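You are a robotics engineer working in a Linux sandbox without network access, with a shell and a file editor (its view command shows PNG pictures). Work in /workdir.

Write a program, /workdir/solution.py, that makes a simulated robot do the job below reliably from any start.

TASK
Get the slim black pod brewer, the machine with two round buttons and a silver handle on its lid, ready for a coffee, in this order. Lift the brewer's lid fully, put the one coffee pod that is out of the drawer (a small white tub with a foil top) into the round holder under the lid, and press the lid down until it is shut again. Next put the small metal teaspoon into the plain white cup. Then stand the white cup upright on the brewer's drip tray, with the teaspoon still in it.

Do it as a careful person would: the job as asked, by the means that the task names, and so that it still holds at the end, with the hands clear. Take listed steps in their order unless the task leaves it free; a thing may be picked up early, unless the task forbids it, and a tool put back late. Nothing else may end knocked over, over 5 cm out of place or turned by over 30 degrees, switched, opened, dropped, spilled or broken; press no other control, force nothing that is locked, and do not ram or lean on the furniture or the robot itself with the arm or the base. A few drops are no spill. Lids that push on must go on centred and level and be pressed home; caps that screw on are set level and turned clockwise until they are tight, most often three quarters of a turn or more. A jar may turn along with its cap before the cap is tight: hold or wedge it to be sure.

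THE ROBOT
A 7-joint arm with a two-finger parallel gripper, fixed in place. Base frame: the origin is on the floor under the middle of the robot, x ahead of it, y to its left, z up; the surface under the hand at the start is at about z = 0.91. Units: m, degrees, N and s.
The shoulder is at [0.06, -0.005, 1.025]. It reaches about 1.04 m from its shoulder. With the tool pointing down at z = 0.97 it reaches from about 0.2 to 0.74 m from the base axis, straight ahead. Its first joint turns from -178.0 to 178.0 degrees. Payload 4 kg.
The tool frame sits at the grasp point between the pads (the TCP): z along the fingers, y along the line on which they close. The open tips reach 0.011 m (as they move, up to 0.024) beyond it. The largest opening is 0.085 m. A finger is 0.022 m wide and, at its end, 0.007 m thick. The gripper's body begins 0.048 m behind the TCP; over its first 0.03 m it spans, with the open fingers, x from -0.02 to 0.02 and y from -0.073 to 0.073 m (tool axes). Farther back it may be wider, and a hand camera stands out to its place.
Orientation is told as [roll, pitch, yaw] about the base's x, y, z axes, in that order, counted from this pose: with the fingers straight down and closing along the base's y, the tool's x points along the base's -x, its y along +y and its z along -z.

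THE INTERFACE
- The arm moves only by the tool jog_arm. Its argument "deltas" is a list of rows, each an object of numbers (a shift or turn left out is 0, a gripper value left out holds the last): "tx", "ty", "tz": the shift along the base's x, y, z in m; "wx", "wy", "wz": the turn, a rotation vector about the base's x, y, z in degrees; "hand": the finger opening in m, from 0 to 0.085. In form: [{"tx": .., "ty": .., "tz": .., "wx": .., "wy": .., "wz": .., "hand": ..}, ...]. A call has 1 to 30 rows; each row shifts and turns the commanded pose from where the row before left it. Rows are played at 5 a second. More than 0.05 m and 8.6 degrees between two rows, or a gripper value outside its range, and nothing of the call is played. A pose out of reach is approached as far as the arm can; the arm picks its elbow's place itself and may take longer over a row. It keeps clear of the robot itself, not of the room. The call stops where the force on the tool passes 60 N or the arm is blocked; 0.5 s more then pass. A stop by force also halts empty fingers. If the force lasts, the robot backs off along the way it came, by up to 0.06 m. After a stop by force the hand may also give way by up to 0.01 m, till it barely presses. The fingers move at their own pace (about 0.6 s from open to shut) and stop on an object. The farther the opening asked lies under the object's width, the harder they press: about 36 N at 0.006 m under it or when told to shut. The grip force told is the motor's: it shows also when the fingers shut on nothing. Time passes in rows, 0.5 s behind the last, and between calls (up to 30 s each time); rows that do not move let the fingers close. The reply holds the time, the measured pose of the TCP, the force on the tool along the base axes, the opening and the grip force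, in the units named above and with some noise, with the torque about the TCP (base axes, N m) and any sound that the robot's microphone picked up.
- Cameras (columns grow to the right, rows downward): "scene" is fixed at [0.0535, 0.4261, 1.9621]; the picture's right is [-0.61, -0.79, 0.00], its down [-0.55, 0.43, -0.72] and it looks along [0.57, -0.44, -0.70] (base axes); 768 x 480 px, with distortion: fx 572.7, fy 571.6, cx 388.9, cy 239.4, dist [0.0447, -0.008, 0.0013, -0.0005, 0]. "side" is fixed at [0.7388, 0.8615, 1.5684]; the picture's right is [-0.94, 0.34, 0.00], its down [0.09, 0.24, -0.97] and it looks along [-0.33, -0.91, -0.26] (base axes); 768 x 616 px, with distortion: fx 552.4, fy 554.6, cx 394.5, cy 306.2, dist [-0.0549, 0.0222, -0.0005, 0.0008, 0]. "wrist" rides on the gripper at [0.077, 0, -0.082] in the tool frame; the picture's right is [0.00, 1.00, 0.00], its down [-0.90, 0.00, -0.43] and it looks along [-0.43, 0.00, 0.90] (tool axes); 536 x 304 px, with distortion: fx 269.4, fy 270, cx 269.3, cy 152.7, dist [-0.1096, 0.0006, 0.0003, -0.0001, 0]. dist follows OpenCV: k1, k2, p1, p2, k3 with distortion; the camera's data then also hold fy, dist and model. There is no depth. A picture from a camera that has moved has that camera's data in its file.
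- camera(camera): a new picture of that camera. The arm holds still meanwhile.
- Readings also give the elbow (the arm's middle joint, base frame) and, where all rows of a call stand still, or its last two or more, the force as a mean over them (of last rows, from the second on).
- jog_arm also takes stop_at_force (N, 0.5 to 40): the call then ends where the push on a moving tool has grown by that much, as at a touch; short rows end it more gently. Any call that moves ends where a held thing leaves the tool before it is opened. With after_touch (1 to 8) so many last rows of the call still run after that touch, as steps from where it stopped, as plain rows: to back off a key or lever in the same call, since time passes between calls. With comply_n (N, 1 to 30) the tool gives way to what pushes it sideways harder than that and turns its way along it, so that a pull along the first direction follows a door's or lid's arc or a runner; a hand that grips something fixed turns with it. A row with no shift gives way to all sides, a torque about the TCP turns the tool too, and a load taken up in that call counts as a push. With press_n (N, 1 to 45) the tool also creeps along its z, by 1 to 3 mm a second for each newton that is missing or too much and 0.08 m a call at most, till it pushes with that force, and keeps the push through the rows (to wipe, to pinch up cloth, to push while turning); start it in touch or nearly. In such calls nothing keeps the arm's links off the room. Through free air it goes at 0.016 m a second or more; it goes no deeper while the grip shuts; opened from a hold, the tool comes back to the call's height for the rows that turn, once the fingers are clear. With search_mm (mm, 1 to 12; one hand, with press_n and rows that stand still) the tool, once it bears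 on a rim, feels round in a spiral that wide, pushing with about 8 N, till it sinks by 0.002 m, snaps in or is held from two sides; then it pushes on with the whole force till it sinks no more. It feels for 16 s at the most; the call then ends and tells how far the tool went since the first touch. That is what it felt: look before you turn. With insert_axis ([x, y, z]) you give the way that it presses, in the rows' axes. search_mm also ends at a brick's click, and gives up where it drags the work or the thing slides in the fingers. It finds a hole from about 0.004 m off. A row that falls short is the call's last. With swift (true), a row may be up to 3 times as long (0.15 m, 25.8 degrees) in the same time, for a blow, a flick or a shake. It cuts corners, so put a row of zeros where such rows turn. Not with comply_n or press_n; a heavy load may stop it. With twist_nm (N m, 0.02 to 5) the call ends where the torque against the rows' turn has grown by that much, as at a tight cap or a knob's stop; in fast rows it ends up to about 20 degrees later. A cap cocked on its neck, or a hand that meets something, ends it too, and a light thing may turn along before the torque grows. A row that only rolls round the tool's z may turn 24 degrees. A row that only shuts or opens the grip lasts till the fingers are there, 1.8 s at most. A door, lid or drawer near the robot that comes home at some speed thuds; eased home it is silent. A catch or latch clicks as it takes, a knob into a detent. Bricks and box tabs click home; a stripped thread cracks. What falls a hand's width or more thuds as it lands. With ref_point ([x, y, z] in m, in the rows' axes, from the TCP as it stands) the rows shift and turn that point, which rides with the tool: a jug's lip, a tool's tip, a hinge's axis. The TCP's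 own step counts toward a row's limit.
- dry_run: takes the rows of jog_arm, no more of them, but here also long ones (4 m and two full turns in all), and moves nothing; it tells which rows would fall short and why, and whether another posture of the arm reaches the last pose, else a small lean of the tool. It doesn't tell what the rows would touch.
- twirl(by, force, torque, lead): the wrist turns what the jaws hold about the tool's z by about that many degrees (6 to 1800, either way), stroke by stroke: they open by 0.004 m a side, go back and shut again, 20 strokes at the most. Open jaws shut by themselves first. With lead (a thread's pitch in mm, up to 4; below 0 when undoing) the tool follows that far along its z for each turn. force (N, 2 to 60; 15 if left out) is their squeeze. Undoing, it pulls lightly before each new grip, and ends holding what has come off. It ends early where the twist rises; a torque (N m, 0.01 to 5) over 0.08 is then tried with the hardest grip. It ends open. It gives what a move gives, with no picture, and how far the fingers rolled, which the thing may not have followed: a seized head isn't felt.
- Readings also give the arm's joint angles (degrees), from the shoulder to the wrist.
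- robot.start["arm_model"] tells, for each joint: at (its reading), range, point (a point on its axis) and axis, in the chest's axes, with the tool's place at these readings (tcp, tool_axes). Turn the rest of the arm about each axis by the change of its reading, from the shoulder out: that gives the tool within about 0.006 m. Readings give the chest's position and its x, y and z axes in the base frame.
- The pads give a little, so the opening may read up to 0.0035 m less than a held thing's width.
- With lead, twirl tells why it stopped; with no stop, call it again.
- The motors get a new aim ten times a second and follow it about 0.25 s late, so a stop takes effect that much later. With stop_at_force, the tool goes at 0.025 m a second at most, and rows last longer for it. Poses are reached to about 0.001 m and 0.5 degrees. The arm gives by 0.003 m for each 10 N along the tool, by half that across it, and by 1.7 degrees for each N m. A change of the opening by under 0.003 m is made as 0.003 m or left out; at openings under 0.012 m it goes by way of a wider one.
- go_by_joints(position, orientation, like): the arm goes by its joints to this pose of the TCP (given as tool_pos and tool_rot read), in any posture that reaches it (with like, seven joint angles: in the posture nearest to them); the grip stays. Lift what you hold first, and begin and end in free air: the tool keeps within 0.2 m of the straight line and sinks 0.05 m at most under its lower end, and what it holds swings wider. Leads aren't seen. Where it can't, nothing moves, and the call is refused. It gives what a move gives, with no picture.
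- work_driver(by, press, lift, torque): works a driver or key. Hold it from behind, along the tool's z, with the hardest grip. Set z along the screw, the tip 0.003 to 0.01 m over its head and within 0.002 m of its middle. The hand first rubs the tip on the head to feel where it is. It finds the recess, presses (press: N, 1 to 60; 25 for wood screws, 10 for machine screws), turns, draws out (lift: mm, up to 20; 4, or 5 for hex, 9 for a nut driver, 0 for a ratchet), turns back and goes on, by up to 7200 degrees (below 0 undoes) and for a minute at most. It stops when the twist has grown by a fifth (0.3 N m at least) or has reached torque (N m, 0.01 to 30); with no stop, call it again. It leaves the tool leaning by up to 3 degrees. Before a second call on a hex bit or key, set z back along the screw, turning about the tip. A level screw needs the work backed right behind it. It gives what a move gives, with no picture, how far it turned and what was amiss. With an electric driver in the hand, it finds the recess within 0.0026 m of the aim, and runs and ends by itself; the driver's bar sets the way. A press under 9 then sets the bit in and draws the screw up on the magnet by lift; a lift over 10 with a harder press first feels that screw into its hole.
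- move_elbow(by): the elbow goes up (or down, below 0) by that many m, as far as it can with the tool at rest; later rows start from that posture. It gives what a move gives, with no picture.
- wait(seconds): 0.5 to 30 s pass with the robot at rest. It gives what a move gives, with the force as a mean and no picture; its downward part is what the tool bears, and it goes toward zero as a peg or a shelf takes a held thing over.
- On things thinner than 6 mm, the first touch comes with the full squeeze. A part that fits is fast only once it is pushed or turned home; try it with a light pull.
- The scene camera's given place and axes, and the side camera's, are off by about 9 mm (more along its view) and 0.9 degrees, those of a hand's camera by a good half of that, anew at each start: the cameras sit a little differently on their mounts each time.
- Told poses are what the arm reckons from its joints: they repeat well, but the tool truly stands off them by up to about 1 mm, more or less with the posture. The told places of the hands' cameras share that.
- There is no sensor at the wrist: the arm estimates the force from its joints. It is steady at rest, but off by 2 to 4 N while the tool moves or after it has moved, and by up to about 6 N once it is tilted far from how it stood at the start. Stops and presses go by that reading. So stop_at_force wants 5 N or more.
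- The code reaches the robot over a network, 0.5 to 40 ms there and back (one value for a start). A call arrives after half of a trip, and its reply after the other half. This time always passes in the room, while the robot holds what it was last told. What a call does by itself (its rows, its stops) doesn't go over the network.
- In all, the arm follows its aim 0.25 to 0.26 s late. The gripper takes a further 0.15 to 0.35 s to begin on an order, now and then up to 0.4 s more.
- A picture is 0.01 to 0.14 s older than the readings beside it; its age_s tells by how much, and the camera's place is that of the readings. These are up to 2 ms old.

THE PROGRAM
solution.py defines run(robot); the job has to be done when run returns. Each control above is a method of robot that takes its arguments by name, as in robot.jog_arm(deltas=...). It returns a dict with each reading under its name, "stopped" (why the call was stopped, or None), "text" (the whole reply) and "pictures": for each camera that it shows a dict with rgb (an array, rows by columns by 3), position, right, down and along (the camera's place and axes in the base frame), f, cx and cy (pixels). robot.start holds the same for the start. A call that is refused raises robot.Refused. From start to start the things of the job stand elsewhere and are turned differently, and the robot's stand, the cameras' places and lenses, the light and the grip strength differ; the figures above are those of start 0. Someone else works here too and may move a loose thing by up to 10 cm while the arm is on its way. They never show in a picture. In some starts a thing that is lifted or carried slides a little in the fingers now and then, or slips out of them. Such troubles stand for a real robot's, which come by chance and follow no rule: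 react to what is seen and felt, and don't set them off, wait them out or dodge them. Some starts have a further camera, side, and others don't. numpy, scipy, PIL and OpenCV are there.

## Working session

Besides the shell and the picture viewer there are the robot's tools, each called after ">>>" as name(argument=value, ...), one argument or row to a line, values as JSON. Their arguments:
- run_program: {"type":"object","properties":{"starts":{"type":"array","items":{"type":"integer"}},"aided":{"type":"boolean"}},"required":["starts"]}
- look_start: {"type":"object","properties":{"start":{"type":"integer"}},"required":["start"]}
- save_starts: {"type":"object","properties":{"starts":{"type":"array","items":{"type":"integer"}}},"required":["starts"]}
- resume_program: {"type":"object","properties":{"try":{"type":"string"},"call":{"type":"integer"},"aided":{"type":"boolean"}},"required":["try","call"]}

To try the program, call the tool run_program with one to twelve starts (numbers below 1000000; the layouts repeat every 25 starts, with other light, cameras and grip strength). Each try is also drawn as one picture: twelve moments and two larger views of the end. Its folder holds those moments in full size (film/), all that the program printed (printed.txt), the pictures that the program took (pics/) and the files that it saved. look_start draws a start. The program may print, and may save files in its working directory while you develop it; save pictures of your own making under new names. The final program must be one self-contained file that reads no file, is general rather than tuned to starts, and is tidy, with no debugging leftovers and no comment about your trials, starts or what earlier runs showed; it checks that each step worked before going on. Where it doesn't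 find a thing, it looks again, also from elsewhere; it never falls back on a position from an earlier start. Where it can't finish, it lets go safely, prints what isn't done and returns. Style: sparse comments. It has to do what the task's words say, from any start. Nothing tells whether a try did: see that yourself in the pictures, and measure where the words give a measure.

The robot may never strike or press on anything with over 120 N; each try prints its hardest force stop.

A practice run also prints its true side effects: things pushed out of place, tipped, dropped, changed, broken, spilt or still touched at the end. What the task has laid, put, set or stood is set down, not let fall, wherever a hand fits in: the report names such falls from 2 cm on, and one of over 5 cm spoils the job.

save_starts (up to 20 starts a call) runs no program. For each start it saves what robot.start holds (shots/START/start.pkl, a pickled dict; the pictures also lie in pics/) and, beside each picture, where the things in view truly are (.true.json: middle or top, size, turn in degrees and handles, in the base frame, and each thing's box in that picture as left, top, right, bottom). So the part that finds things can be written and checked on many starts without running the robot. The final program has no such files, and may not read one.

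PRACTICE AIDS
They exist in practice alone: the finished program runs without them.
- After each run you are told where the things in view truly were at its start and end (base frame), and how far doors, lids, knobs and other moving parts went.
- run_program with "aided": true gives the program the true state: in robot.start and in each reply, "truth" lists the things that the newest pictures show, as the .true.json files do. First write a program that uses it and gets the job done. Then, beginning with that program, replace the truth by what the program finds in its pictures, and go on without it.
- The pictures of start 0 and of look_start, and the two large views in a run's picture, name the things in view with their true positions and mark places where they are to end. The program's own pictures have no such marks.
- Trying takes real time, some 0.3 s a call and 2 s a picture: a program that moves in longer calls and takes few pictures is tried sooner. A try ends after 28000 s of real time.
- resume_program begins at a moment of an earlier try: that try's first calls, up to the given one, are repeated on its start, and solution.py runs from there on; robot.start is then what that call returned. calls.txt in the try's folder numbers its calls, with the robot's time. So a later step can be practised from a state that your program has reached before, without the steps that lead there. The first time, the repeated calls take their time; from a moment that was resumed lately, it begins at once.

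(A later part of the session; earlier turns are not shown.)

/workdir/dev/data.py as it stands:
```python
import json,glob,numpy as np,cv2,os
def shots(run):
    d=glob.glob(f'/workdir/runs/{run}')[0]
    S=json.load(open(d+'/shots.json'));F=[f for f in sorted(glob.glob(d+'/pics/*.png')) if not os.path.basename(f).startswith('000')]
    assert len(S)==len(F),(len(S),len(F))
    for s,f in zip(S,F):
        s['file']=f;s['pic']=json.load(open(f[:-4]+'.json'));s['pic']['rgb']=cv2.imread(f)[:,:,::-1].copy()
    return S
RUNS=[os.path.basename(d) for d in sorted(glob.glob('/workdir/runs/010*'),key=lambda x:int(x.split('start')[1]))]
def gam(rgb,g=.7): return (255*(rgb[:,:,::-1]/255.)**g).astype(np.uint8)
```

```bash
cd /workdir && sed -n 1,320p src/c_job.py
```

```text
# Places in the brewer's frame from which the hand looks: x, y, z, azimuth, pitch.
FROM_AFAR = [(0.24, 0.03, 0.34, 15, 22), (0.21, 0.07, 0.35, 28, 25), (0.19, 0.02, 0.37, 10, 32),
             (0.16, 0.11, 0.37, 42, 30), (0.24, 0.0, 0.33, 0, 15)]
AT_SHUT_LID = [(0.18, 0.0, 0.31, 5, 25), (0.2, 0.04, 0.255, 15, 10)]
AT_HOLDER = [(0.19, 0.0, 0.36, 5, 10), (0.16, 0.03, 0.36, 20, 18)]
AT_TUBS = [(0.25, 0.11, 0.15, 5, 15), (0.235, 0.02, 0.125, 0, 12), (0.2, 0.14, 0.2, 5, 28),
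           (0.1, 0.16, 0.19, 0, 35), (0.33, 0.03, 0.2, 10, 40), (0.35, 0.1, 0.12, 10, 30)]
AT_SPOON = [(0.2, 0.12, 0.19, 0, 30), (0.1, 0.15, 0.18, 0, 35), (0.24, 0.03, 0.15, 5, 25), (0.33, 0.03, 0.2, 10, 40)]
AT_TRAY = [(0.235, 0.02, 0.125, 0, 12), (0.175, -0.01, 0.165, 0, 25), (0.17, 0.05, 0.165, 25, 25),
           (0.14, 0.11, 0.15, 50, 25)]
# The same for looking down into the cup, from the middle of its mouth.
INTO_CUP = [(0.055, 0, 0.105, 5, 28), (0.06, 0.02, 0.115, 15, 33), (0.07, -0.02, 0.12, -5, 25)]
SURFACES = [(0, STAND), (TRAY[2], (0, 0.13, -0.06, 0.06)), (-STAND_HEIGHT, (0.215, 0.4, -0.15, 0.2))]
CUP_SPOT, CUP_ASIDE, CUP_BACK = (0.15, 0.135), (0.172, 0.01), (0.07, 0.14)
SPOON_SPOT = (0.015, 0.14, 0)
FREE_SPOTS = [(0.177, 0.0), (0.165, 0.12)]
TRIES = 8

Grip = namedtuple("Grip", "tight loose pitches rise reaches")
GRIPS = {POD: Grip(0.037, 0.05, (11, 8, 22, 34), 0.0012, ((0.07, 0.005), (0.062, 0.013))),
         CUP: Grip(0.068, OPEN, (5, 14), -0.025, ((OPEN, 0.003),))}
SPOON_OUTLINE = np.array([(-x, y * side, 0.002) for side in (-1, 1) for x, y in (
    (0, 0.004), (0.02, 0.014), (0.05, 0.004), (0.08, 0.004), (0.11, 0.004), (SPOON_LENGTH, 0.004))])
# The tool's poses on its way to a thing and as it grips, the thing's frame then, and the finger openings.
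Grasp = namedtuple("Grasp", "cost fetch tool frame outline wide tight loose")
Plan = namedtuple("Plan", "cost grasp carry place")


def apart(a, b):
    """How far two sightings of a tub differ."""
    return max(np.linalg.norm(a.top - b.top - (a.axis - b.axis) * d) for d in (0, a.shape.height / 2))


def upright(tub):
    return tub.axis[2] > 0.99


def tub_outline(shape):
    return np.vstack([arc(0, shape.shoulder, 0, 360, 10)[0], arc(-shape.height * UP, shape.foot, 0, 360, 8)[0]])


def tub_grasps(brewer, tub):
    """Grasps near the top of an upright tub."""
    grip = GRIPS[tub.shape]
    for azimuth, pitch, (wide, back) in product((5, 13, -3, 22, -12, 35, -25, 55, 80), grip.pitches, grip.reaches):
        R = brewer.hand(azimuth, pitch)
        tool = Pose(tub.top + grip.rise * UP - back * R[:, 2], R)
        yield Grasp(0.004 * abs(azimuth - 5) + 0.01 * abs(pitch - grip.pitches[0]) + 60 * back,
                    [backed(tool, 0.065), tool], tool, Pose(tub.top, axes_along(UP, -R[:, 2])),
                    tub_outline(tub.shape), wide, grip.tight, grip.loose)


def tub_plans(brewer, place, above, grasp):
    """Ways to bring an upright tub this far above the place for its top."""
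    frame = grasp.frame
    low = brewer.local(frame.p + grasp.outline @ frame.R.T)[:, 2].min()
    lifted = shifted(frame, max(TRAY[2] + 0.008 - low, 0.005) * UP)
    for heading, out in product((5, 25, 50), (0, max(0.17 - brewer.local(frame.p)[0], 0.02))):
        axes = brewer.R @ turn(UP * np.radians(heading))
        over = Pose(brewer.at(place + above * UP), axes)
        way = [lifted, shifted(lifted, out * brewer.R[:, 0]), shifted(over, (0.17 - place[0]) * brewer.R[:, 0]),
               over, Pose(brewer.at(place + min(above, 0.018) * UP), axes)]
        way = [carried(grasp.tool, frame, pose) for pose in way]
        yield Plan(0.004 * heading + out, grasp, way[:4], way[4:])


def stray_grasps(brewer, tub):
    """Grasps round the middle of a tub, however it rests; skewed fingers turn it into line as they shut."""
    shape, lying = tub.shape, abs(tub.axis[2]) < 0.7
    middle, width = tub.top - tub.axis * shape.height / 2, shape.shoulder + shape.foot
    sides = (0, 180) if lying and shape.height > OPEN else (0, 180, 90, 270)
    for side, skew, pitch, camera_up in product(sides, (0, -25, 25), (65, 80, 90, 50, 35, 20), (True, False)):
        R = hand((azimuth_of(tub.axis) if lying else brewer.facing) + side + skew, pitch, camera_up)
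        tool = Pose(middle - 0.008 * R[:, 2], R)
        frame = Pose(middle, axes_along(turn(UP * np.radians(skew)) @ tub.axis, -R[:, 2]))
        cost = 0.005 * abs(pitch - 65) + lying * (0.02 * abs(skew) + 0.01 * (side % 180))
        yield Grasp(cost, [backed(tool, 0.07), tool], tool, frame, tub_outline(shape) + shape.height / 2 * UP,
                    min(width + 0.028, OPEN), width - 0.006, min(width + 0.018, OPEN))


def righting_plans(brewer, shape, grasp):
    """Ways to stand a tub on a free spot or, failing that, to lay it there so that it can be stood up next."""
    frame = grasp.frame
    x, _, z = brewer.local(frame.p)
    lifted = shifted(frame, (max(shape.height / 2 - z, 0) + 0.025) * UP)
    clear = shifted(lifted, max(FREE_SPOTS[0][0] - x, 0) * brewer.R[:, 0])
    goals = [(2 + 0.01 * abs(heading), axes_along(lying_axes(shape, brewer.facing + heading)),
              (shape.shoulder + shape.foot) / 2) for heading in (0, -35, 35, 135, -135)]
    if grasp.tool.R[:, 2] @ frame.R[:, 2] < 0.05:
        goals += [(0, axes_along(UP, level(brewer.facing + heading)), shape.height / 2) for heading in (10, 45, 90, -25)]
    for (cost, axes, height), (x, y) in product(goals, FREE_SPOTS):
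        way = [lifted, clear, Pose(brewer.at(x, y, height + 0.06), axes), Pose(brewer.at(x, y, height + 0.015), axes)]
        way = [carried(grasp.tool, frame, pose) for pose in way]
        yield Plan(cost + 5 * y + 0.2 * np.linalg.norm(turn_of(axes @ frame.R.T)), grasp, way[:3], way[3:])


def spoon_grasps(spoon):
    """Grasps on the handle; skewed fingers turn the spoon into line as they shut."""
    for pitch, camera_up, hold, skew in product((71, 62, 80, 90, 102, 115), (False, True),
                                                (0.029, 0.02, 0.04, 0.055, 0.08), (0, -20, 20, -40, 40)):
        along, spot = level(azimuth_of(spoon.along) + skew), spoon.end + hold * spoon.along
        R = hand(azimuth_of(along), pitch, camera_up)
        corner = 0.023 * R[:, 2] - 0.008 * R[:, 0] * np.sign(R[2, 0])
        tool = Pose(spot - corner, R)
        yield Grasp(0.01 * abs(pitch - 71) + 0.3 * camera_up + 15 * abs(hold - 0.029) + 0.02 * abs(skew),
                    [shifted(tool, 0.04 * along - 0.075 * R[:, 2]), shifted(tool, 0.012 * UP)], tool,
                    Pose(spot + (SPOON_LENGTH - hold) * along, axes_along(UP, along)), SPOON_OUTLINE,
                    0.034 + 0.0003 * abs(skew), 0.0, 0.025)


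def spoon_plans(brewer, cup, grasp):
    """Ways to stand the spoon in the cup, bowl first."""
    tool, frame = grasp.tool, grasp.frame
    high = shifted(tool, UP * (cup.top[2] + 0.025 - frame.p[2]) + 0.015 * brewer.R[:, 1])
    for heading, beside in product((110, 125, 90, 60, 30), ((-0.05, -0.015, 0.06), (-0.04, 0.02, 0.07))):
        tipped = brewer.R @ turn(UP * np.radians(heading)) @ turn([0, np.radians(63), 0])
        way = [carried(tool, frame, Pose(cup.top + rise * UP + out * level(brewer.facing + heading), tipped))
               for rise, out in ((0.02, 0), (0.03 - CUP.height, 0.012), (0.011 - CUP.height, 0.015))]
        yield Plan(0.003 * abs(heading - 110) + 5 * beside[1] + 0.1, grasp,
                   [shifted(tool, 0.025 * UP), high, Pose(cup.top + brewer.R @ beside, tool.R), way[0]], way[1:])


def relaying_plans(brewer, grasp):
    """Ways to lay the spoon down where there is room to take it by the end of its handle."""
    for heading in (90, 45, 0, 135, 180):
        along = level(brewer.facing + heading)
        laid = Pose(brewer.at(SPOON_SPOT) + along * SPOON_LENGTH / 2, axes_along(UP, along))
        laid = carried(grasp.tool, grasp.frame, laid)
        lifted = Pose(np.append(grasp.tool.p[:2], max(grasp.tool.p[2], laid.p[2]) + 0.022), grasp.tool.R)
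        yield Plan(0.3 * np.linalg.norm(turn_of(laid.R @ lifted.R.T)), grasp,
                   [lifted, shifted(laid, 0.022 * UP)], [shifted(laid, 0.01 * UP)])


class Job:
    def __init__(self, robot):
        self.robot, self.arm = robot, Arm(robot)
        self.troubles = (Failed, robot.Refused)
        self.mount = np.zeros(6)
        self.brewer = self.cup = self.under_way = self.missed_spoon = None
        self.lid_angles, self.lid_force = [0], 8
        self.holder, self.spoon_in_cup = "empty", False

    def fixtures(self):
        lid = [solid for angle in self.lid_angles for solid in self.brewer.lid_solids(angle)]
        return [self.brewer.box(*ranges) for ranges in KEEP_OUT] + self.brewer.body() + lid

    def cup_solids(self):
        if not self.cup:
            return []
        return [tub_solid(self.cup)] + [cylinder(self.cup.top + 0.017 * UP, 0.05, 0.034)] * self.spoon_in_cup

    def obstacles(self):
        return self.fixtures() + (self.cup_solids() or [self.brewer.box(*STAND, 0, 0.125)])

    def reach(self, way):
        self.arm.reach(way, self.obstacles())

    def stand_at(self, x, y, z, azimuth, pitch):
        pose = Pose(self.brewer.at(x, y, z), self.brewer.hand(azimuth, pitch))
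        if gaps([pose], hand_balls(OPEN), self.fixtures() + self.cup_solids()).min() < 0.012:
            raise Failed("there is no room for the hand")
        self.reach([pose])

    def shot(self):
        return View(self.robot.camera(camera="wrist")["pictures"]["wrist"]), self.arm.pose, self.arm.opening

    def look(self):
        view, tool, opening = self.shot()
        return view.remounted(self.mount).without(*finger_shapes(tool, opening))

    def visits(self, places):
        """Stops with the hand open at each of these places that it can get to."""
        for place in places:
            try:
                self.stand_at(*place)
            except self.troubles:
                continue
            self.arm.grip(OPEN)
            yield place

    def looks_from(self, places):
        return (self.look() for _ in self.visits(places))

    def pairs_from(self, places):
        views = []
        for view in self.looks_from(places):
            views.append(view)
            if views[1:]:
                yield views[-2:]

    def uncovered(self, view, cup=True):
        """The view without what the brewer's head and the cup hide of the stand."""
        hiding = [self.brewer.box(0.01, 0.12, -0.055, 0.055, 0.178, 0.285, 0.055)]
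        if cup and self.cup:
            hiding.append(tub_solid(self.cup, 0.003))
        return view.without(*map(cylinder_shape, hiding))

    def overviews(self):
        """Pictures from the fixed cameras; then more with the hand raised, and from the hand as it turns about."""
        fixed = [name for name in ("scene", "side") if name in self.robot.start["pictures"]]
        for name in fixed:
            yield View(self.robot.camera(camera=name)["pictures"][name])
        azimuth = azimuth_of(self.arm.pose.p)
        self.arm.follow(Pose(0.36 * level(azimuth) + 1.33 * UP, self.arm.pose.R), step=0.04)
        for name in fixed:
            yield View(self.robot.camera(camera=name)["pictures"][name])
        below = [cylinder((0, 0, 0), 2, 2)]
        for heading in azimuth + np.array([25, 50, 0, -30]):
            self.arm.reach([Pose(0.4 * level(heading) + 1.4 * UP, hand(heading + 180, 25))], below)
            yield self.look()

    def find_brewer(self):
        """Finds the brewer, and from close pictures of it and of the fingers how the hand camera sits."""
        self.brewer = next(filter(None, (spot_brewer(view, STAND_TOP) for view in self.overviews())), None)
        if not self.brewer:
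            raise Failed("it is not in sight")
        x, _, z = self.brewer.local(self.arm.pose.p)
        if x < 0.12 and z < 0.2:
            self.arm.follow(shifted(self.arm.pose, self.brewer.R @ [0.12 - x, 0.05, 0.21 - z]), step=0.04)
        for _ in self.visits(FROM_AFAR):
            shots = [self.shot()]
            self.arm.grip(0)
            shots.append(self.shot())
            mount = pad_shift(shots)
            seen = spot_brewer(shots[0][0].remounted(mount), STAND_TOP)
            if seen:
                break
        else:
            raise Failed("the hand camera does not show it")
        self.mount, self.brewer = calibrate(shots, mount, seen)
        for place in AT_SHUT_LID:
            self.stand_at(*place)
            shots.append(self.shot())
        self.mount, self.brewer = calibrate(shots, self.mount, self.brewer)
        return brewer_fit(self.brewer, shots[2][0].remounted(self.mount)) > 0.4

    def see_lid(self, angle):
        """Finds the brewer anew with its lid at about this angle; returns the view, or None if the lid is elsewhere."""
        for view in self.looks_from(AT_HOLDER if angle else AT_SHUT_LID):
            fit, brewer = track_brewer(Brewer(self.brewer.origin, self.brewer.facing, angle), view)
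            if fit > 0.4:
                self.brewer, self.lid_angles = brewer, [brewer.lid]
                return view
        return None

    def lid_is_up(self, slack=2.5):
        view = self.see_lid(LID_OPEN)
        if not view:
            self.lid_angles = LID_ANYWHERE
            self.see_lid(0)
            return False
        inside = view.at(self.brewer.at(HOLDER + grid(*[np.linspace(-0.018, 0.018, 9)] * 2, [0])))
        self.holder = ("loaded" if seated_fit(view, self.brewer) > 0.52
                       else "askew" if (inside > 0.4).mean() > 0.2 else "empty")
        return self.brewer.lid > LID_OPEN - slack

    def pod_is_in(self):
        self.lid_is_up()
        return self.holder == "loaded"

    def lid_is_shut(self):
        if not self.see_lid(0):
            self.lid_angles = LID_ANYWHERE
            self.see_lid(LID_OPEN)
            return False
        return self.brewer.lid < 1.5

    def spoon_is_in(self):
        self.find_cup()
        places, least = [(*(self.brewer.local(self.cup.top) + place[:3]), *place[3:]) for place in INTO_CUP], 0.016
        if self.cup_is_hemmed_in():
            places, least = AT_TRAY, 0.002
        self.spoon_in_cup = upright(self.cup) and any(
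            cup_contents(self.uncovered(view, cup=False), self.cup) > least for view in self.looks_from(places))
        return self.spoon_in_cup

    def cup_is_near(self, x, y, within=0.025):
        place = self.brewer.ground(np.array(x), np.array(y)) + CUP.height * UP
        return upright(self.cup) and np.linalg.norm(self.cup.top - place) < within

    def cup_is_hemmed_in(self):
        x, y, _ = self.brewer.local(self.cup.top)
        return x < 0.16 and y < 0.085

    def cup_is_set(self):
        return self.spoon_is_in() and self.cup_is_near(*TRAY[:2], 0.012)

    def spot(self, views, shape, like=None):
        """The tub of this shape that the views show best, with its fit; resting like an earlier sighting, if given."""
        step = 0.007
        x, y = grid(np.arange(-0.12, 0.32, step), np.arange(-0.14, 0.185, step)).T
        ground = self.brewer.ground(x, y)[(x > 0.02) | (abs(y) > 0.075)]
        views = [self.uncovered(view, shape is POD) for view in views]
        if like:
            return spot_tub(views, tubs_on(shape, ground, like.axis[None]), step, like)
        standing = spot_tub(views, tubs_on(shape, ground, UP[None]), step)
        if standing[0] > (0.85 if shape is POD else 0.7):
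            return standing
        axes = np.vstack([lying_axes(shape, np.arange(0, 360, 20)), -UP])
        tumbled = spot_tub(views, tubs_on(shape, ground, axes), step)
        return tumbled if tumbled[0] > standing[0] + 0.04 else standing

    def notice_cup(self, views, like=None):
        fit, cup = self.spot(views, CUP, like)
        if fit > 0.55:
            self.cup = cup
        return fit > 0.55

    def find_cup(self):
        if not any(self.notice_cup(views) for views in self.pairs_from(AT_TUBS)):
            raise Failed("the cup is not in sight")

    def find_pod(self):
        best, cup_seen = (0.42, None), False
        for views in self.pairs_from(AT_TUBS):
            cup_seen = cup_seen or self.notice_cup(views)
            best = max(best, self.spot(views, POD), key=first)
            if best[0] > 0.55 and cup_seen:
                break
        if not best[1]:
```

```bash
cd /workdir && sed -n 321,620p src/c_job.py; cat src/d_log.py src/e_hook.py; cat dev/lg.sh
```

```text
            raise Failed("the pod is not in sight")
        return best[1]

    def find_spoon(self):
        for k, views in enumerate(self.pairs_from(AT_SPOON)):
            views = [self.uncovered(view) for view in views]
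            for height, ranges in SURFACES[:k + 1]:
                fit, spoon = spot_spoon(views, self.brewer, height, ranges)
                if fit > 0.75:
                    return spoon
        raise Failed("the teaspoon is not in sight")

    def see_again(self, tub):
        """The tub as a new picture shows it, unless its place is hidden; a faint likeness will do in that place."""
        view = self.look()
        if tub.shape is POD and self.cup:
            self.notice_cup([view], self.cup)
        if np.isnan(self.uncovered(view, tub.shape is POD).match(tub_edges(tub, view.place))).mean() > 0.65:
            return tub
        fit, seen = self.spot([view], tub.shape, tub)
        if fit < (0.22 if apart(tub, seen) < 0.012 else 0.5):
            raise Failed(f"the {tub.shape.name} is no longer where it was seen")
        return seen

    def confirm_spoon(self, spoon):
        """Steel can look dark from above, so a spoon that is missed here and then found in the same place counts."""
        x, y, z = self.brewer.local(spoon.end + spoon.along * (SPOON_LENGTH / 2 + SPOON_BALANCE))
        fit = spot_spoon([self.uncovered(self.look())], self.brewer, z, (x - 0.01, x + 0.01, y - 0.01, y + 0.01),
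                         [round(azimuth_of(spoon.along @ self.brewer.R))])[0]
        if fit < 0.4 and not (self.missed_spoon and np.linalg.norm(self.missed_spoon.end - spoon.end) < 0.01):
            self.missed_spoon = spoon
            raise Failed("the teaspoon is no longer where it was seen")

    def choose(self, grasps, plans_for, solids):
        """The plan that best keeps its distance from the solids and suits the arm."""
        def strain(gap):
            return 40 * np.maximum(0.015 - gap, 0).sum() if gap.min() > 0.001 else np.inf

        def awkwardness(way):
            return 0.3 * self.arm.linkage.posture(sampled(way), self.arm.joints, solids)[0]

        best = (np.inf, None)
        for grasp in sorted(grasps, key=first):
            if grasp.cost > best[0]:
                break
            fetch_gap = gaps(sampled(grasp.fetch), hand_balls(grasp.wide), solids).min(1)
            if grasp.cost + strain(fetch_gap) >= best[0] or grasp.cost + awkwardness(grasp.fetch) >= best[0]:
                continue
            load = (grasp.frame.p + grasp.outline @ grasp.frame.R.T - grasp.tool.p) @ grasp.tool.R
            load, tight = np.column_stack([load, np.zeros(len(load))]), hand_balls(grasp.tight + 0.006)
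            touching = np.maximum(0.004 - gaps([grasp.tool], load, solids), 0)
            for plan in plans_for(grasp):
                way = plan.carry + plan.place + [backed(plan.place[-1], 0.05)]
                gap = np.min([fetch_gap, (gaps(sampled(plan.carry), load, solids) + touching).min(1),
                              gaps(sampled(way), tight, solids).min(1)], 0)
                cost = grasp.cost + plan.cost + strain(gap)
                if cost < best[0]:
                    best = min(best, (cost + awkwardness(grasp.fetch + plan.carry + plan.place), plan), key=first)
        if not best[1]:
            raise HemmedIn("the hand cannot get at it")
        return best[1]

    def approach(self, grasps, plans_for, others):
        plan = self.choose(grasps, plans_for, self.fixtures() + others)
        self.arm.grip(plan.grasp.wide)
        self.reach(plan.grasp.fetch + plan.carry + plan.place)
        return plan

    def close_in(self, plan):
        self.under_way = plan
        self.arm.follow(plan.grasp.fetch[1], step=0.015)

    def grip(self, plan):
        self.arm.grip(plan.grasp.tight)
        if not self.arm.holds():
            raise Failed("the fingers shut on nothing")
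        return plan

    def take_tub(self, tub, grasps_for, plans_for, *others):
        """Goes to a tub, planning anew until it and the cup are as last seen, and grips it; returns the plan."""
        for _ in range(5):
            plan = self.approach(grasps_for(self.brewer, tub), plans_for,
                                 self.cup_solids() if tub.shape is POD else list(others))
            before, cup = tub, self.cup
            tub = self.see_again(tub)
            if (apart(before, tub) < (0.003 if upright(tub) else 0.005)
                    and (cup is self.cup or apart(cup, self.cup) < 0.006)):
                break
        else:
            raise Failed("it does not keep still")
        self.close_in(plan)
        if grasps_for is tub_grasps and apart(tub, self.see_again(tub)) > 0.009:
            raise Failed("it has moved")
        if tub.shape is CUP:
            self.cup = None
        return self.grip(plan)

    def take_spoon(self, plans_for):
        spoon = self.find_spoon()
        plan = self.approach(spoon_grasps(spoon), plans_for, self.cup_solids())
        self.confirm_spoon(spoon)
        self.close_in(plan)
        self.arm.feel(shifted(plan.grasp.tool, -0.008 * UP))
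        self.arm.jog([shifted(self.arm.pose, 0.001 * UP)], 0.002)
        return self.grip(plan)

    def carry(self, *way, step=0.02):
        self.arm.follow(*way, step=step)
        if not self.arm.holds():
            raise Failed("it slipped out of the fingers")

    def let_go(self, put_back=True):
        """Sets what the hand still holds back where it was taken, opens the hand and backs it away."""
        if not self.under_way:
            return
        plan, self.under_way = self.under_way, None
        if put_back and self.arm.holds():
            way = sampled(plan.carry + plan.place)
            here = np.argmin([np.linalg.norm(pose.p - self.arm.pose.p) for pose in way])
            self.arm.jog(way[here::-1], 0.025)
            self.arm.feel(shifted(plan.grasp.tool, -0.008 * UP))
        self.arm.grip(plan.grasp.loose)
        way = [backed(self.arm.pose, 0.01 * k) for k in range(9)]
        gap = gaps(way, hand_balls(self.arm.opening), self.fixtures() + self.cup_solids())
        free = np.cumprod((gap > np.minimum(gap[:, :1] - 0.003, 0.007)).all(0))
        self.arm.jog([way[free.sum() - 1]], 0.025)

    def set_down(self, plan, drop):
        self.carry(*plan.carry, *plan.place)
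        self.arm.feel(shifted(plan.place[-1], -(drop + 0.008) * UP))
        self.let_go(put_back=False)

    def stand_up(self, tub):
        self.set_down(self.take_tub(tub, stray_grasps, partial(righting_plans, self.brewer, tub.shape)), 0.015)

    def move_cup(self, x, y, *others):
        if not upright(self.cup):
            self.stand_up(self.cup)
            raise Failed("the cup had fallen over")
        place = self.brewer.local(self.brewer.ground(np.array(x), np.array(y))) + CUP.height * UP
        above = TRAY[2] + CUP.height + 0.008 - place[2]
        plan = self.take_tub(self.cup, tub_grasps, partial(tub_plans, self.brewer, place, above), *others)
        self.set_down(plan, min(above, 0.018))

    def relay_spoon(self):
        """Lays the spoon where it is easy to take; the cup is set aside if it is in the way."""
        plans_for = partial(relaying_plans, self.brewer)
        try:
            plan = self.take_spoon(plans_for)
        except HemmedIn:
            self.move_cup(*CUP_ASIDE)
            self.find_cup()
            plan = self.take_spoon(plans_for)
        self.set_down(plan, 0.01)

    def lift_lid(self):
        R = self.brewer.hand(15, 0)
        way = [Pose(self.brewer.on_lid([0.139, 0, -0.028], angle) - R @ [0.011, 0, 0.024], R)
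               for angle in np.linspace(0, LID_OPEN + 1.5, 21)]
        under = shifted(way[0], -0.012 * UP)
        way = [backed(under, 0.04), under, *way, backed(way[-1], 0.09)]
        self.arm.grip(0)
        self.reach(way)
        self.lid_angles = LID_ANYWHERE
        self.arm.follow(*way[1:], step=0.02)

    def take_pod(self):
        """Takes the pod; if it has fallen over or is hard to get at, it or the cup is moved first."""
        for _ in range(4):
            pod = self.find_pod()
            with suppress(HemmedIn):
                if upright(pod):
                    return self.take_tub(pod, tub_grasps, partial(tub_plans, self.brewer, HOLDER + 0.009 * UP, 0.05))
            try:
                self.stand_up(pod)
            except HemmedIn:
                place = self.brewer.local(pod.top)[:2]
                spot = max(CUP_SPOT, CUP_ASIDE, CUP_BACK, key=lambda spot: np.linalg.norm(place - spot))
                if not self.cup or self.cup_is_near(*spot):
                    raise
                self.move_cup(*spot, tub_solid(pod))
        raise Failed("the pod does not come to stand")

    def load_pod(self):
        if min(self.lid_angles) < LID_OPEN - 4:
            self.lift_lid()
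        elif self.holder == "askew":
            self.tap_pod()
        else:
            plan = self.take_pod()
            self.carry(*plan.carry)
            self.arm.feel(shifted(plan.place[-1], -0.028 * UP))
            if plan.place[-1].p[2] - self.arm.pose.p[2] < 0.014:
                raise Failed("it does not go into the holder")
            self.arm.grip(plan.grasp.loose)
            self.arm.jog([shifted(self.arm.pose, 0.025 * UP)], 0.025)
            self.let_go()

    def tap_pod(self):
        R = self.brewer.hand(5, 35)
        way = [Pose(self.brewer.at(HOLDER + height * UP) - 0.024 * R[:, 2], R) for height in (0.06, 0.04, 0.006)]
        self.arm.grip(0)
        self.reach(way)
        self.arm.follow(way[1])
        self.arm.feel(way[2])
        self.arm.follow(way[0])

    def shut_lid(self):
        """Pulls the lid over by its handle from the side, then presses it home from the front."""
        brewer = self.brewer
        self.arm.grip(0)
        if max(self.lid_angles) > 35:
            R = brewer.hand(80, 5)
            hook = [Pose(brewer.on_lid([0.151, 0, -0.02 + gap], angle) - 0.009 * brewer.R[:, 0] - 0.018 * R[:, 2], R)
                    for angle, gap in [(LID_OPEN, 0.012)] + [(angle, 0) for angle in range(75, 29, -5)]]
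            way = [backed(hook[0], 0.08), *hook, shifted(hook[-1], 0.04 * UP)]
            self.reach(way)
            self.lid_angles = LID_ANYWHERE
            self.arm.follow(*way[1:], step=0.02)
            self.lid_angles = (0, 15, 30)
        R = brewer.hand(20, 20)
        way = [Pose(brewer.on_lid([0.143, 0, -0.02], angle) + R @ [0.011, 0, -0.024], R)
               for angle in (45, 35, 25, 15, 7, -4)]
        away = shifted(way[-2], 0.01 * UP - 0.03 * R[:, 2])
        self.reach(way + [away])
        self.arm.follow(*way[1:-1], step=0.015)
        self.arm.feel(way[-1], self.lid_force)
        self.arm.jog([away], 0.025)
        self.lid_angles, self.lid_force = (0, 10), min(1.7 * self.lid_force, 40)

    def take_spoon_for_cup(self):
        self.find_cup()
        if not self.cup_is_near(*CUP_SPOT):
            self.move_cup(*CUP_SPOT)
            self.find_cup()
        return self.take_spoon(partial(spoon_plans, self.brewer, self.cup))

    def put_spoon(self):
        try:
            plan = self.take_spoon_for_cup()
        except HemmedIn:
            self.relay_spoon()
            plan = self.take_spoon_for_cup()
        self.carry(*plan.carry[:3])
        before, self.cup = self.cup, self.see_again(self.cup)
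        if apart(before, self.cup) > 0.012:
            raise Failed("the cup has moved")
        correction = (self.cup.top - before.top) * [1, 1, 0]
        self.carry(*[shifted(pose, correction) for pose in plan.carry[3:] + plan.place], step=0.015)
        self.arm.grip(plan.grasp.loose)
        self.arm.follow(shifted(self.arm.pose, 0.02 * UP - 0.04 * self.arm.pose.R[:, 2]))
        self.under_way, self.spoon_in_cup = None, True

    def set_cup(self):
        if not (self.spoon_in_cup or self.achieve(self.put_spoon, self.spoon_is_in)):
            raise Failed("the teaspoon is not in the cup")
        if not self.cup:
            self.find_cup()
        self.move_cup(*TRAY[:2])

    def attempt(self, action):
        try:
            return action()
        except self.troubles as trouble:
            print(f"{action.__name__.replace('_', ' ')}: {trouble}")
            self.let_go()
            return False

    def achieve(self, action, check):
        for _ in range(TRIES):
            done = self.attempt(action)
            if self.attempt(check) if check else done:
                return True
        return False

    def work(self):
        steps = [("find the brewer", self.find_brewer, None),
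                 ("lift the lid", self.lift_lid, self.lid_is_up),
                 ("put the pod into the holder", self.load_pod, self.pod_is_in),
                 ("shut the lid", self.shut_lid, self.lid_is_shut),
                 ("put the teaspoon into the cup", self.put_spoon, self.spoon_is_in),
                 ("stand the cup on the drip tray", self.set_cup, self.cup_is_set)]
        while steps and self.achieve(*steps[0][1:]):
            steps.pop(0)
        print("Not done: " + ", ".join(step[0] for step in steps) if steps else "The brewer is ready.")


def run(robot):
    Job(robot).work()


# ---- dev logging
import json as _json, sys as _sys, time as _time, functools as _ft
_run = run
def run(robot):
    np.set_printoptions(suppress=True, linewidth=200)
    log = open('log.txt', 'w'); S = []; known = {}; last = {}; T0 = _time.process_time()
    def P(*a): print(*a, file=log, flush=True)
    job = Job(robot)
    def tb():
        t = known.get('pod brewer'); return Brewer([*t['centre'][:2], 1.005], t['yaw'] - 90) if t else job.brewer
    def note(r):
        for t in r.get('truth', []): known[t['name']] = t
    def changes():
        for n in ('dark roast pod', 'teaspoon', 'coffee cup', 'pod brewer', 'brewer lid'):
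            t = known.get(n)
            if not t: continue
            s = t['now'] if n == 'brewer lid' else (t['centre'], t['yaw'], t['tilt'])
            if last.get(n) != s:
                last[n] = s
                P('        *', n, *([s] if n in ('brewer lid', 'pod brewer') else [tb().local(np.array(t['centre'])).round(3), round((t['yaw'] - tb().facing + 180) % 360 - 180), t['tilt']]))
    note(robot.start); changes()
    class R:
        start = robot.start; Refused = robot.Refused
        def camera(s, camera):
            r = robot.camera(camera=camera); note(r); changes(); a = job.arm
            S.append(dict(cam=camera, tag=_sys._getframe(3).f_code.co_name, w=a.opening, p=a.pose.p.tolist(), R=a.pose.R.tolist(), mount=list(job.mount), truth={n: t for n, t in known.items() if n in ('dark roast pod', 'teaspoon', 'coffee cup', 'pod brewer', 'brewer lid')}))
            P('    pic', len(S) - 1, camera); return r
        def __getattr__(s, n):
            def f(**k):
                r = getattr(robot, n)(**k); b = tb()
                P('    %s %s %.1f' % (_sys._getframe(2).f_code.co_name, n[:3], r['time_s']), b.local(np.array(r['tool_pos'])).round(3) if b else '', 'w %.4f' % r['grip_width'], 'F', np.round(r['force']), 'q', np.round(r['joint angles']), (r['stopped'] or '')[:60], r.get('heard', '') or ''); note(r); changes()
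                return r
            return f
    job.robot = job.arm.robot = R()
    def show(x):
        b = tb()
        if isinstance(x, Tub): return '%s(%s %s)' % (x.shape.name, b.local(x.top - x.axis * x.shape.height / 2).round(3), (x.axis @ b.R).round(2))
        if isinstance(x, Spoon): return 'spoon(%s %.0f)' % (b.local(x.end + x.along * .0675).round(3), azimuth_of(x.along @ b.R) - 90)
        if isinstance(x, Brewer): return 'brewer(%s %.1f lid %.1f)' % ((b.local(x.origin) * 1000).round(1) if b else x.origin, (x.facing - (b.facing if b else 0) + 180) % 360 - 180, x.lid)
        if isinstance(x, Plan): z = x.grasp.tool.R[:, 2] @ b.R; return 'plan(%.2f az %.0f pitch %.0f)' % (x.cost + x.grasp.cost, azimuth_of(-z), np.degrees(np.arcsin(-z[2])))
        if isinstance(x, tuple): return ' '.join(map(show, x))
        if isinstance(x, (float, np.floating)): return '%.3g' % x
        if isinstance(x, np.ndarray): return str((x * 1000).round(1))
        return str(x)[:30]
    def wrap(f, name, top=False):
        @_ft.wraps(f)
        def g(*a, **k):
            if top: P(name, 'cpu %.0f' % (_time.process_time() - T0))
            try: r = f(*a, **k)
            except Exception as e: P('  !!', name, repr(e)[:150]); raise
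            if r is not None: P('  =', name, show(r))
            return r
        return g
    G = globals(); saved = {n: G[n] for n in ('spot_brewer', 'calibrate', 'track_brewer', 'spot_tub', 'spot_spoon', 'seated_fit', 'cup_contents')}
    for n, f in saved.items(): G[n] = wrap(f, n)
    for n in ('find_brewer', 'lift_lid', 'load_pod', 'shut_lid', 'put_spoon', 'set_cup', 'lid_is_up', 'pod_is_in', 'lid_is_shut', 'spoon_is_in', 'cup_is_set', 'tap_pod', 'move_cup', 'relay_spoon', 'stand_up'): setattr(job, n, wrap(getattr(job, n), n, True))
    for n in ('choose', 'stand_at'): setattr(job, n, wrap(getattr(job, n), n))
    try: G.get('hook', lambda job: None)(job); job.work()
    finally:
        G.update(saved); P('end cpu %.0f' % (_time.process_time() - T0)); _json.dump(S, open('shots.json', 'w'))
import os as _os, re as _re
def hook(job):
    m = _re.search(r'start(\d+)', _os.getcwd())
    k = int(m[1]) // 25 % 100 if m else 0
    job.achieve(job.find_brewer, None); B = job.brewer
    def spoon_to(x, y, a, aside=False, z=0):
        job.find_cup()
        if aside: job.move_cup(*CUP_ASIDE); job.find_cup()
        def plans(g):
            along = level(B.facing + a); laid = carried(g.tool, g.frame, Pose(B.at(x, y, z) + along * .0675, axes_along(UP, along)))
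            if z < 0: yield Plan(0, g, [shifted(g.tool, .13 * UP), shifted(laid, .215 * UP), shifted(laid, .022 * UP)], [shifted(laid, .01 * UP)])
            else: yield Plan(0, g, [shifted(g.tool, .022 * UP), shifted(laid, .022 * UP)], [shifted(laid, .01 * UP)])
        job.set_down(job.take_spoon(plans), .01)
        if aside: job.find_cup(); job.move_cup(.145, .135)
    def spoon_drop(n, f=1.):
        p = job.take_spoon_for_cup(); w = [p.grasp.tool] + p.carry
        job.carry(*w[1:n], between(w[n - 1:n + 1], .002, 1)[int(f * (len(between(w[n - 1:n + 1], .002, 1)) - 1))]); job.arm.grip(.012); job.let_go()
    def pod_to(x, y):
        pl = B.local(B.ground(np.array(x), np.array(y))) + POD.height * UP
        job.set_down(job.take_tub(job.find_pod(), tub_grasps, partial(tub_plans, B, pl, .008 + max(0, .0165 + POD.height - pl[2]))), .018)
    def lay(shape, x, y, h):
        ax = lying_axes(shape, B.facing + h); t = tubs_on(shape, B.ground(np.array([x]), np.array([y])), ax[None]); c = t.top[0] - ax * shape.height / 2
        def plans(g):
            if abs(g.tool.R[:, 1] @ g.frame.R[:, 2]) > .5: return
            up = shifted(g.frame, .012 * UP); out = shifted(up, max(.18 - B.local(up.p)[0], 0) * B.R[:, 0])
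            for s in (1, -1):
                A = axes_along(ax, s * UP); high = Pose(B.at(max(x, .18), y, .08), A)
                w = [carried(g.tool, g.frame, q) for q in (up, out, high, Pose(c + .03 * UP, A), Pose(c + .012 * UP, A))]
                yield Plan(0, g, w[:4], w[4:])
        if shape is CUP: job.find_cup()
        job.set_down(job.take_tub(job.find_pod() if shape is POD else job.cup, stray_grasps, plans), .012)
    def pod_drop(x, y, z, roll=0, pitch=0):
        p = job.take_pod(); g = p.grasp
        R = B.R @ turn([np.radians(roll), 0, 0]) @ turn([0, np.radians(pitch), 0])
        job.carry(*p.carry[:2], carried(g.tool, g.frame, Pose(B.at(.17, y, .13), R)), carried(g.tool, g.frame, Pose(B.at(x, y, z), R))); job.let_go(False)
    def cup_to(x, y): job.find_cup(); job.move_cup(x, y)
    def cup_drop(x, y, z=.024):
        job.achieve(job.put_spoon, job.spoon_is_in)
        p = job.take_tub(job.cup, tub_grasps, partial(tub_plans, B, TRAY + CUP.height * UP, .008)); g = p.grasp; job.cup = None
        job.carry(*p.carry[:3], carried(g.tool, g.frame, Pose(B.at(x, y, z + CUP.height), g.frame.R))); job.let_go(False)
    SP, PD = [(job.put_spoon, job.spoon_is_in), (job.set_cup, job.cup_is_set)], [(job.lift_lid, job.lid_is_up), (job.load_pod, job.pod_is_in)]
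    def pod_away(): job.achieve(*PD[0]); job.achieve(*PD[1]); job.achieve(job.shut_lid, job.lid_is_shut)
    def up(): job.achieve(*PD[0])
    P = lambda f, *a: (lambda: (up(), f(*a)), PD[1:])
    C = {40: (lambda: spoon_to(-.08, .135, 72), SP[:1]), 41: (lambda: spoon_to(-.05, .15, 90), SP[:1]), 42: (lambda: spoon_to(.082, .135, 90, True), SP[:1]),
         43: (lambda: spoon_drop(2, .2), SP[:1]), 44: (lambda: spoon_drop(2, .6), SP[:1]), 45: (lambda: spoon_drop(3), SP[:1]), 46: (lambda: spoon_drop(4, .5), SP[:1]),
         47: (lambda: spoon_to(-.06, .146, 86), SP[:1]), 48: (lambda: spoon_to(.3, .08, 90, False, -.085), SP[:1]),
         50: P(pod_to, .03, -.028), 51: P(pod_to, .03, .022), 53: P(pod_drop, .17, 0, .14), 54: P(pod_drop, .16, 0, .22), 55: P(pod_drop, .1, 0, .1, 70), 56: P(pod_drop, .13, 0, .066),
         57: P(pod_drop, .168, 0, .27), 58: P(pod_drop, .168, 0, .18, 0, -10), 59: P(pod_drop, .14, 0, .3),
         60: (lambda: cup_to(.088, .113), PD + [(job.shut_lid, job.lid_is_shut)] + SP), 61: (lambda: cup_to(.175, .06), PD + [(job.shut_lid, job.lid_is_shut)] + SP),
         62: (lambda: cup_to(.06, .145), SP[:1]), 63: (lambda: (pod_away(), cup_drop(.135, 0)), SP[1:]), 64: (lambda: (pod_away(), cup_drop(.17, .0)), SP[1:]),
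         65: (lambda: (pod_away(), cup_drop(.11, .0)), SP[1:]),
         70: P(lay, POD, .175, .0, 160), 71: P(lay, POD, .175, .04, 135), 72: P(lay, POD, .175, -.02, 0), 73: P(pod_drop, .11, 0, .07, 80), 74: P(pod_drop, .17, .05, .09, -80),
         75: P(lay, POD, .28, .03, 180), 77: P(pod_drop, .165, 0.01, .24, 0, 10), 78: P(pod_drop, .15, 0, .16, 0, 20), 76: (lambda: (pod_away(), lay(CUP, .165, .02, 180)), SP)}
    if k in C:
        job.attempt(C[k][0]); print('--- set up', k); job.cup = None if not 63 <= k <= 65 else job.cup
        job.work = lambda: print([job.achieve(*s) for s in C[k][1]])
#!/bin/sh
# short log
for r in "$@"; do for d in /workdir/runs/$r; do echo "== $(basename $d)"; python - $d <<'P'
import sys,re
L=open(sys.argv[1]+'/log.txt').read().split('\n');out=[];pend={}
L=L[next((i for i,l in enumerate(L) if '= find_brewer' in l),0)+1:]
for l in L:
    m=re.match(r'\s+\* (.*?) ([\[\(\-\d].*)',l)
    if m: pend[m[1].split()[-1]]=re.sub(r'\s+',' ',m[2]);continue
    if re.search(r' (jog|go_) |pic|stand_at|spot_tub|track_|seated|^end',l):
        if re.search(r' (jog|go_) .*q \[.*\] +[a-zA-Z]',l) and not l.strip().startswith('feel'): out.append('STOP:'+l.split(']')[-1][:50])
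        continue
    if pend and not l.startswith('  ='): out.append('*'+str(pend).replace("'",''));pend={}
    out.append(re.sub(r' cpu \d+|\s*= |spot_|choose ','',re.sub(r'\s+',' ',l)))
out.append('*'+str(pend).replace("'",''))
print(' | '.join(x for x in out if x))
P
done; done
```

```bash
cd /workdir && ls runs | tail -20; ls runs/025_start1201 runs/025_start1201/pics | head -60; grep -n -E "spot_spoon|pic |teaspoon|stand_at" runs/025_start1201/log.txt | sed -n 1,70p; cat dev/m3.py; cat dev/sl.py
```

```text
023_start1425
023_start1452
023_start1750
023_start1776
023_start1802
023_start1825
023_start1851
023_start1877
024_start1776
024_start1802
024_start1877
024_start1900
024_start1926
024_start1950
025_start1201
025_start1500
025_start1526
025_start1577
025_start1627
025_start1776
runs/025_start1201:
calls.txt
film
film.png
log.txt
pics
printed.txt
shots.json
solution.py

runs/025_start1201/pics:
000_scene.json
000_scene.png
000_side.json
000_side.png
000_wrist.json
000_wrist.png
001_scene.json
001_scene.png
006_wrist.json
006_wrist.png
008_wrist.json
008_wrist.png
011_wrist.json
011_wrist.png
013_wrist.json
013_wrist.png
014_scene.json
014_scene.png
017_wrist.json
017_wrist.png
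019_wrist.json
019_wrist.png
022_wrist.json
022_wrist.png
024_wrist.json
024_wrist.png
025_scene.json
025_scene.png
028_wrist.json
028_wrist.png
030_wrist.json
030_wrist.png
033_wrist.json
033_wrist.png
035_wrist.json
035_wrist.png
040_wrist.json
040_wrist.png
046_wrist.json
046_wrist.png
051_wrist.json
051_wrist.png
053_wrist.json
053_wrist.png
065_wrist.json
065_wrist.png
084_wrist.json
084_wrist.png
090_wrist.json
2:        * teaspoon [0.015 0.135 0.002] 0 0
7:    pic 0 scene
12:    pic 1 wrist
14:    pic 2 wrist
18:    pic 3 wrist
20:    pic 4 wrist
24:    pic 5 scene
28:    pic 6 wrist
30:    pic 7 wrist
34:    pic 8 wrist
36:    pic 9 wrist
40:    pic 10 scene
44:    pic 11 wrist
46:    pic 12 wrist
50:    pic 13 wrist
52:    pic 14 wrist
58:    pic 15 wrist
63:    pic 16 wrist
68:    pic 17 wrist
70:    pic 18 wrist
71:  = spot_spoon 0.992 spoon([ 0.014  0.137 -0.001] 4)
80:    pic 19 wrist
81:  = spot_spoon 0.76 spoon([ 0.014  0.135 -0.001] 0)
86:        * teaspoon [0.016 0.136 0.003] 3 0
88:        * teaspoon [ 0.298  0.081 -0.027] 0 2
90:        * teaspoon [ 0.298  0.081 -0.077] 0 2
92:        * teaspoon [ 0.298  0.08  -0.082] 0 0
94:        * teaspoon [ 0.298  0.08  -0.083] 0 0
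102:    pic 20 wrist
107:    pic 21 wrist
112:    pic 22 wrist
114:    pic 23 wrist
115:  = spot_spoon 0.307 spoon([ 0.088 -0.05  -0.001] -119)
118:    pic 24 wrist
119:  = spot_spoon 0.451 spoon([ 0.124 -0.027 -0.001] -171)
120:  = spot_spoon 0.339 spoon([ 0.114 -0.058  0.016] -270)
122:    pic 25 wrist
123:  = spot_spoon 0.437 spoon([ 0.211 -0.031 -0.001] -182)
124:  = spot_spoon 0.236 spoon([ 0.129 -0.022  0.016] -186)
125:  = spot_spoon 0.574 spoon([ 0.235  0.077 -0.086] 0)
126:  !! put_spoon Failed('the teaspoon is not in sight')
129:    pic 26 wrist
131:    pic 27 wrist
134:    pic 28 wrist
137:    pic 29 wrist
139:  !! stand_at Failed('it is out of reach')
143:    pic 30 wrist
145:    pic 31 wrist
149:    pic 32 wrist
151:    pic 33 wrist
152:  = spot_spoon 0.322 spoon([ 0.088 -0.049 -0.001] -118)
155:    pic 34 wrist
156:  = spot_spoon 0.437 spoon([ 0.19  -0.049 -0.001] -71)
157:  = spot_spoon 0.334 spoon([ 0.117 -0.057  0.016] 88)
159:    pic 35 wrist
160:  = spot_spoon 0.449 spoon([ 0.211 -0.028 -0.001] -182)
161:  = spot_spoon 0.253 spoon([ 0.129 -0.022  0.016] -186)
162:  = spot_spoon 0.531 spoon([ 0.236  0.07  -0.086] -4)
163:  !! put_spoon Failed('the teaspoon is not in sight')
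166:    pic 36 wrist
168:    pic 37 wrist
171:    pic 38 wrist
174:    pic 39 wrist
176:  !! stand_at Failed('it is out of reach')
180:    pic 40 wrist
182:    pic 41 wrist
186:    pic 42 wrist
188:    pic 43 wrist
189:  = spot_spoon 0.345 spoon([ 0.088 -0.049 -0.001] -118)
192:    pic 44 wrist
import sys,glob,cv2,numpy as np,os
from data import gam
F=sorted(f for f in glob.glob(f'/workdir/runs/{sys.argv[1]}/pics/*wrist.png'))
lo,hi=int(sys.argv[2]),int(sys.argv[3]);sc=float(sys.argv[4]) if len(sys.argv)>4 else .75
ims=[]
for f in F:
    n=int(os.path.basename(f)[:3])
    if lo<=n<=hi:
        im=cv2.resize(gam(cv2.imread(f)[:,:,::-1]),None,fx=sc,fy=sc,interpolation=cv2.INTER_AREA);cv2.putText(im,str(n),(4,14),0,.5,(0,255,0),1);ims.append(im)
c=max(1,int(1650/ims[0].shape[1]))
while len(ims)%c: ims.append(ims[0]*0)
cv2.imwrite('/workdir/v/m.png',np.vstack([np.hstack(ims[k:k+c]) for k in range(0,len(ims),c)]))
import glob,re,numpy as np
num=lambda s:np.array([float(x) for x in s.split()])
for f in sorted(glob.glob('/workdir/runs/*/log.txt')):
    L=open(f).read().split('\n');tcp=None;w=None;rows=[]
    for l in L:
        m=re.match(r'\s+(\w+) (jog|go_) ([\d.]+) \[(.*?)\] w ([\d.]+)',l)
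        if m: tcp=num(m[4]);w=float(m[5]);t=m[3]
        m=re.match(r'\s+\* dark roast pod \[(.*?)\] (\S+) (\S+)',l)
        if m and w and .039<w<.046 and tcp is not None:
            d=num(m[1])-tcp
            if np.linalg.norm(d)<.06: rows.append((t,(d*1000).round().astype(int).tolist(),int(float(m[3])),w))
    if rows and (max(r[2] for r in rows)>2 or np.ptp([r[1][2] for r in rows])>2): print(f.split('/')[-2],rows[:5])
```

```bash
cd /workdir/dev && ls ../runs/025_start1201/pics/*wrist.png | sed -n 20,32p; python m3.py 025_start1201 84 112 1.0
```

```text
../runs/025_start1201/pics/090_wrist.png
../runs/025_start1201/pics/095_wrist.png
../runs/025_start1201/pics/097_wrist.png
../runs/025_start1201/pics/101_wrist.png
../runs/025_start1201/pics/104_wrist.png
../runs/025_start1201/pics/107_wrist.png
../runs/025_start1201/pics/109_wrist.png
../runs/025_start1201/pics/111_wrist.png
../runs/025_start1201/pics/113_wrist.png
../runs/025_start1201/pics/116_wrist.png
../runs/025_start1201/pics/118_wrist.png
../runs/025_start1201/pics/122_wrist.png
../runs/025_start1201/pics/124_wrist.png
```

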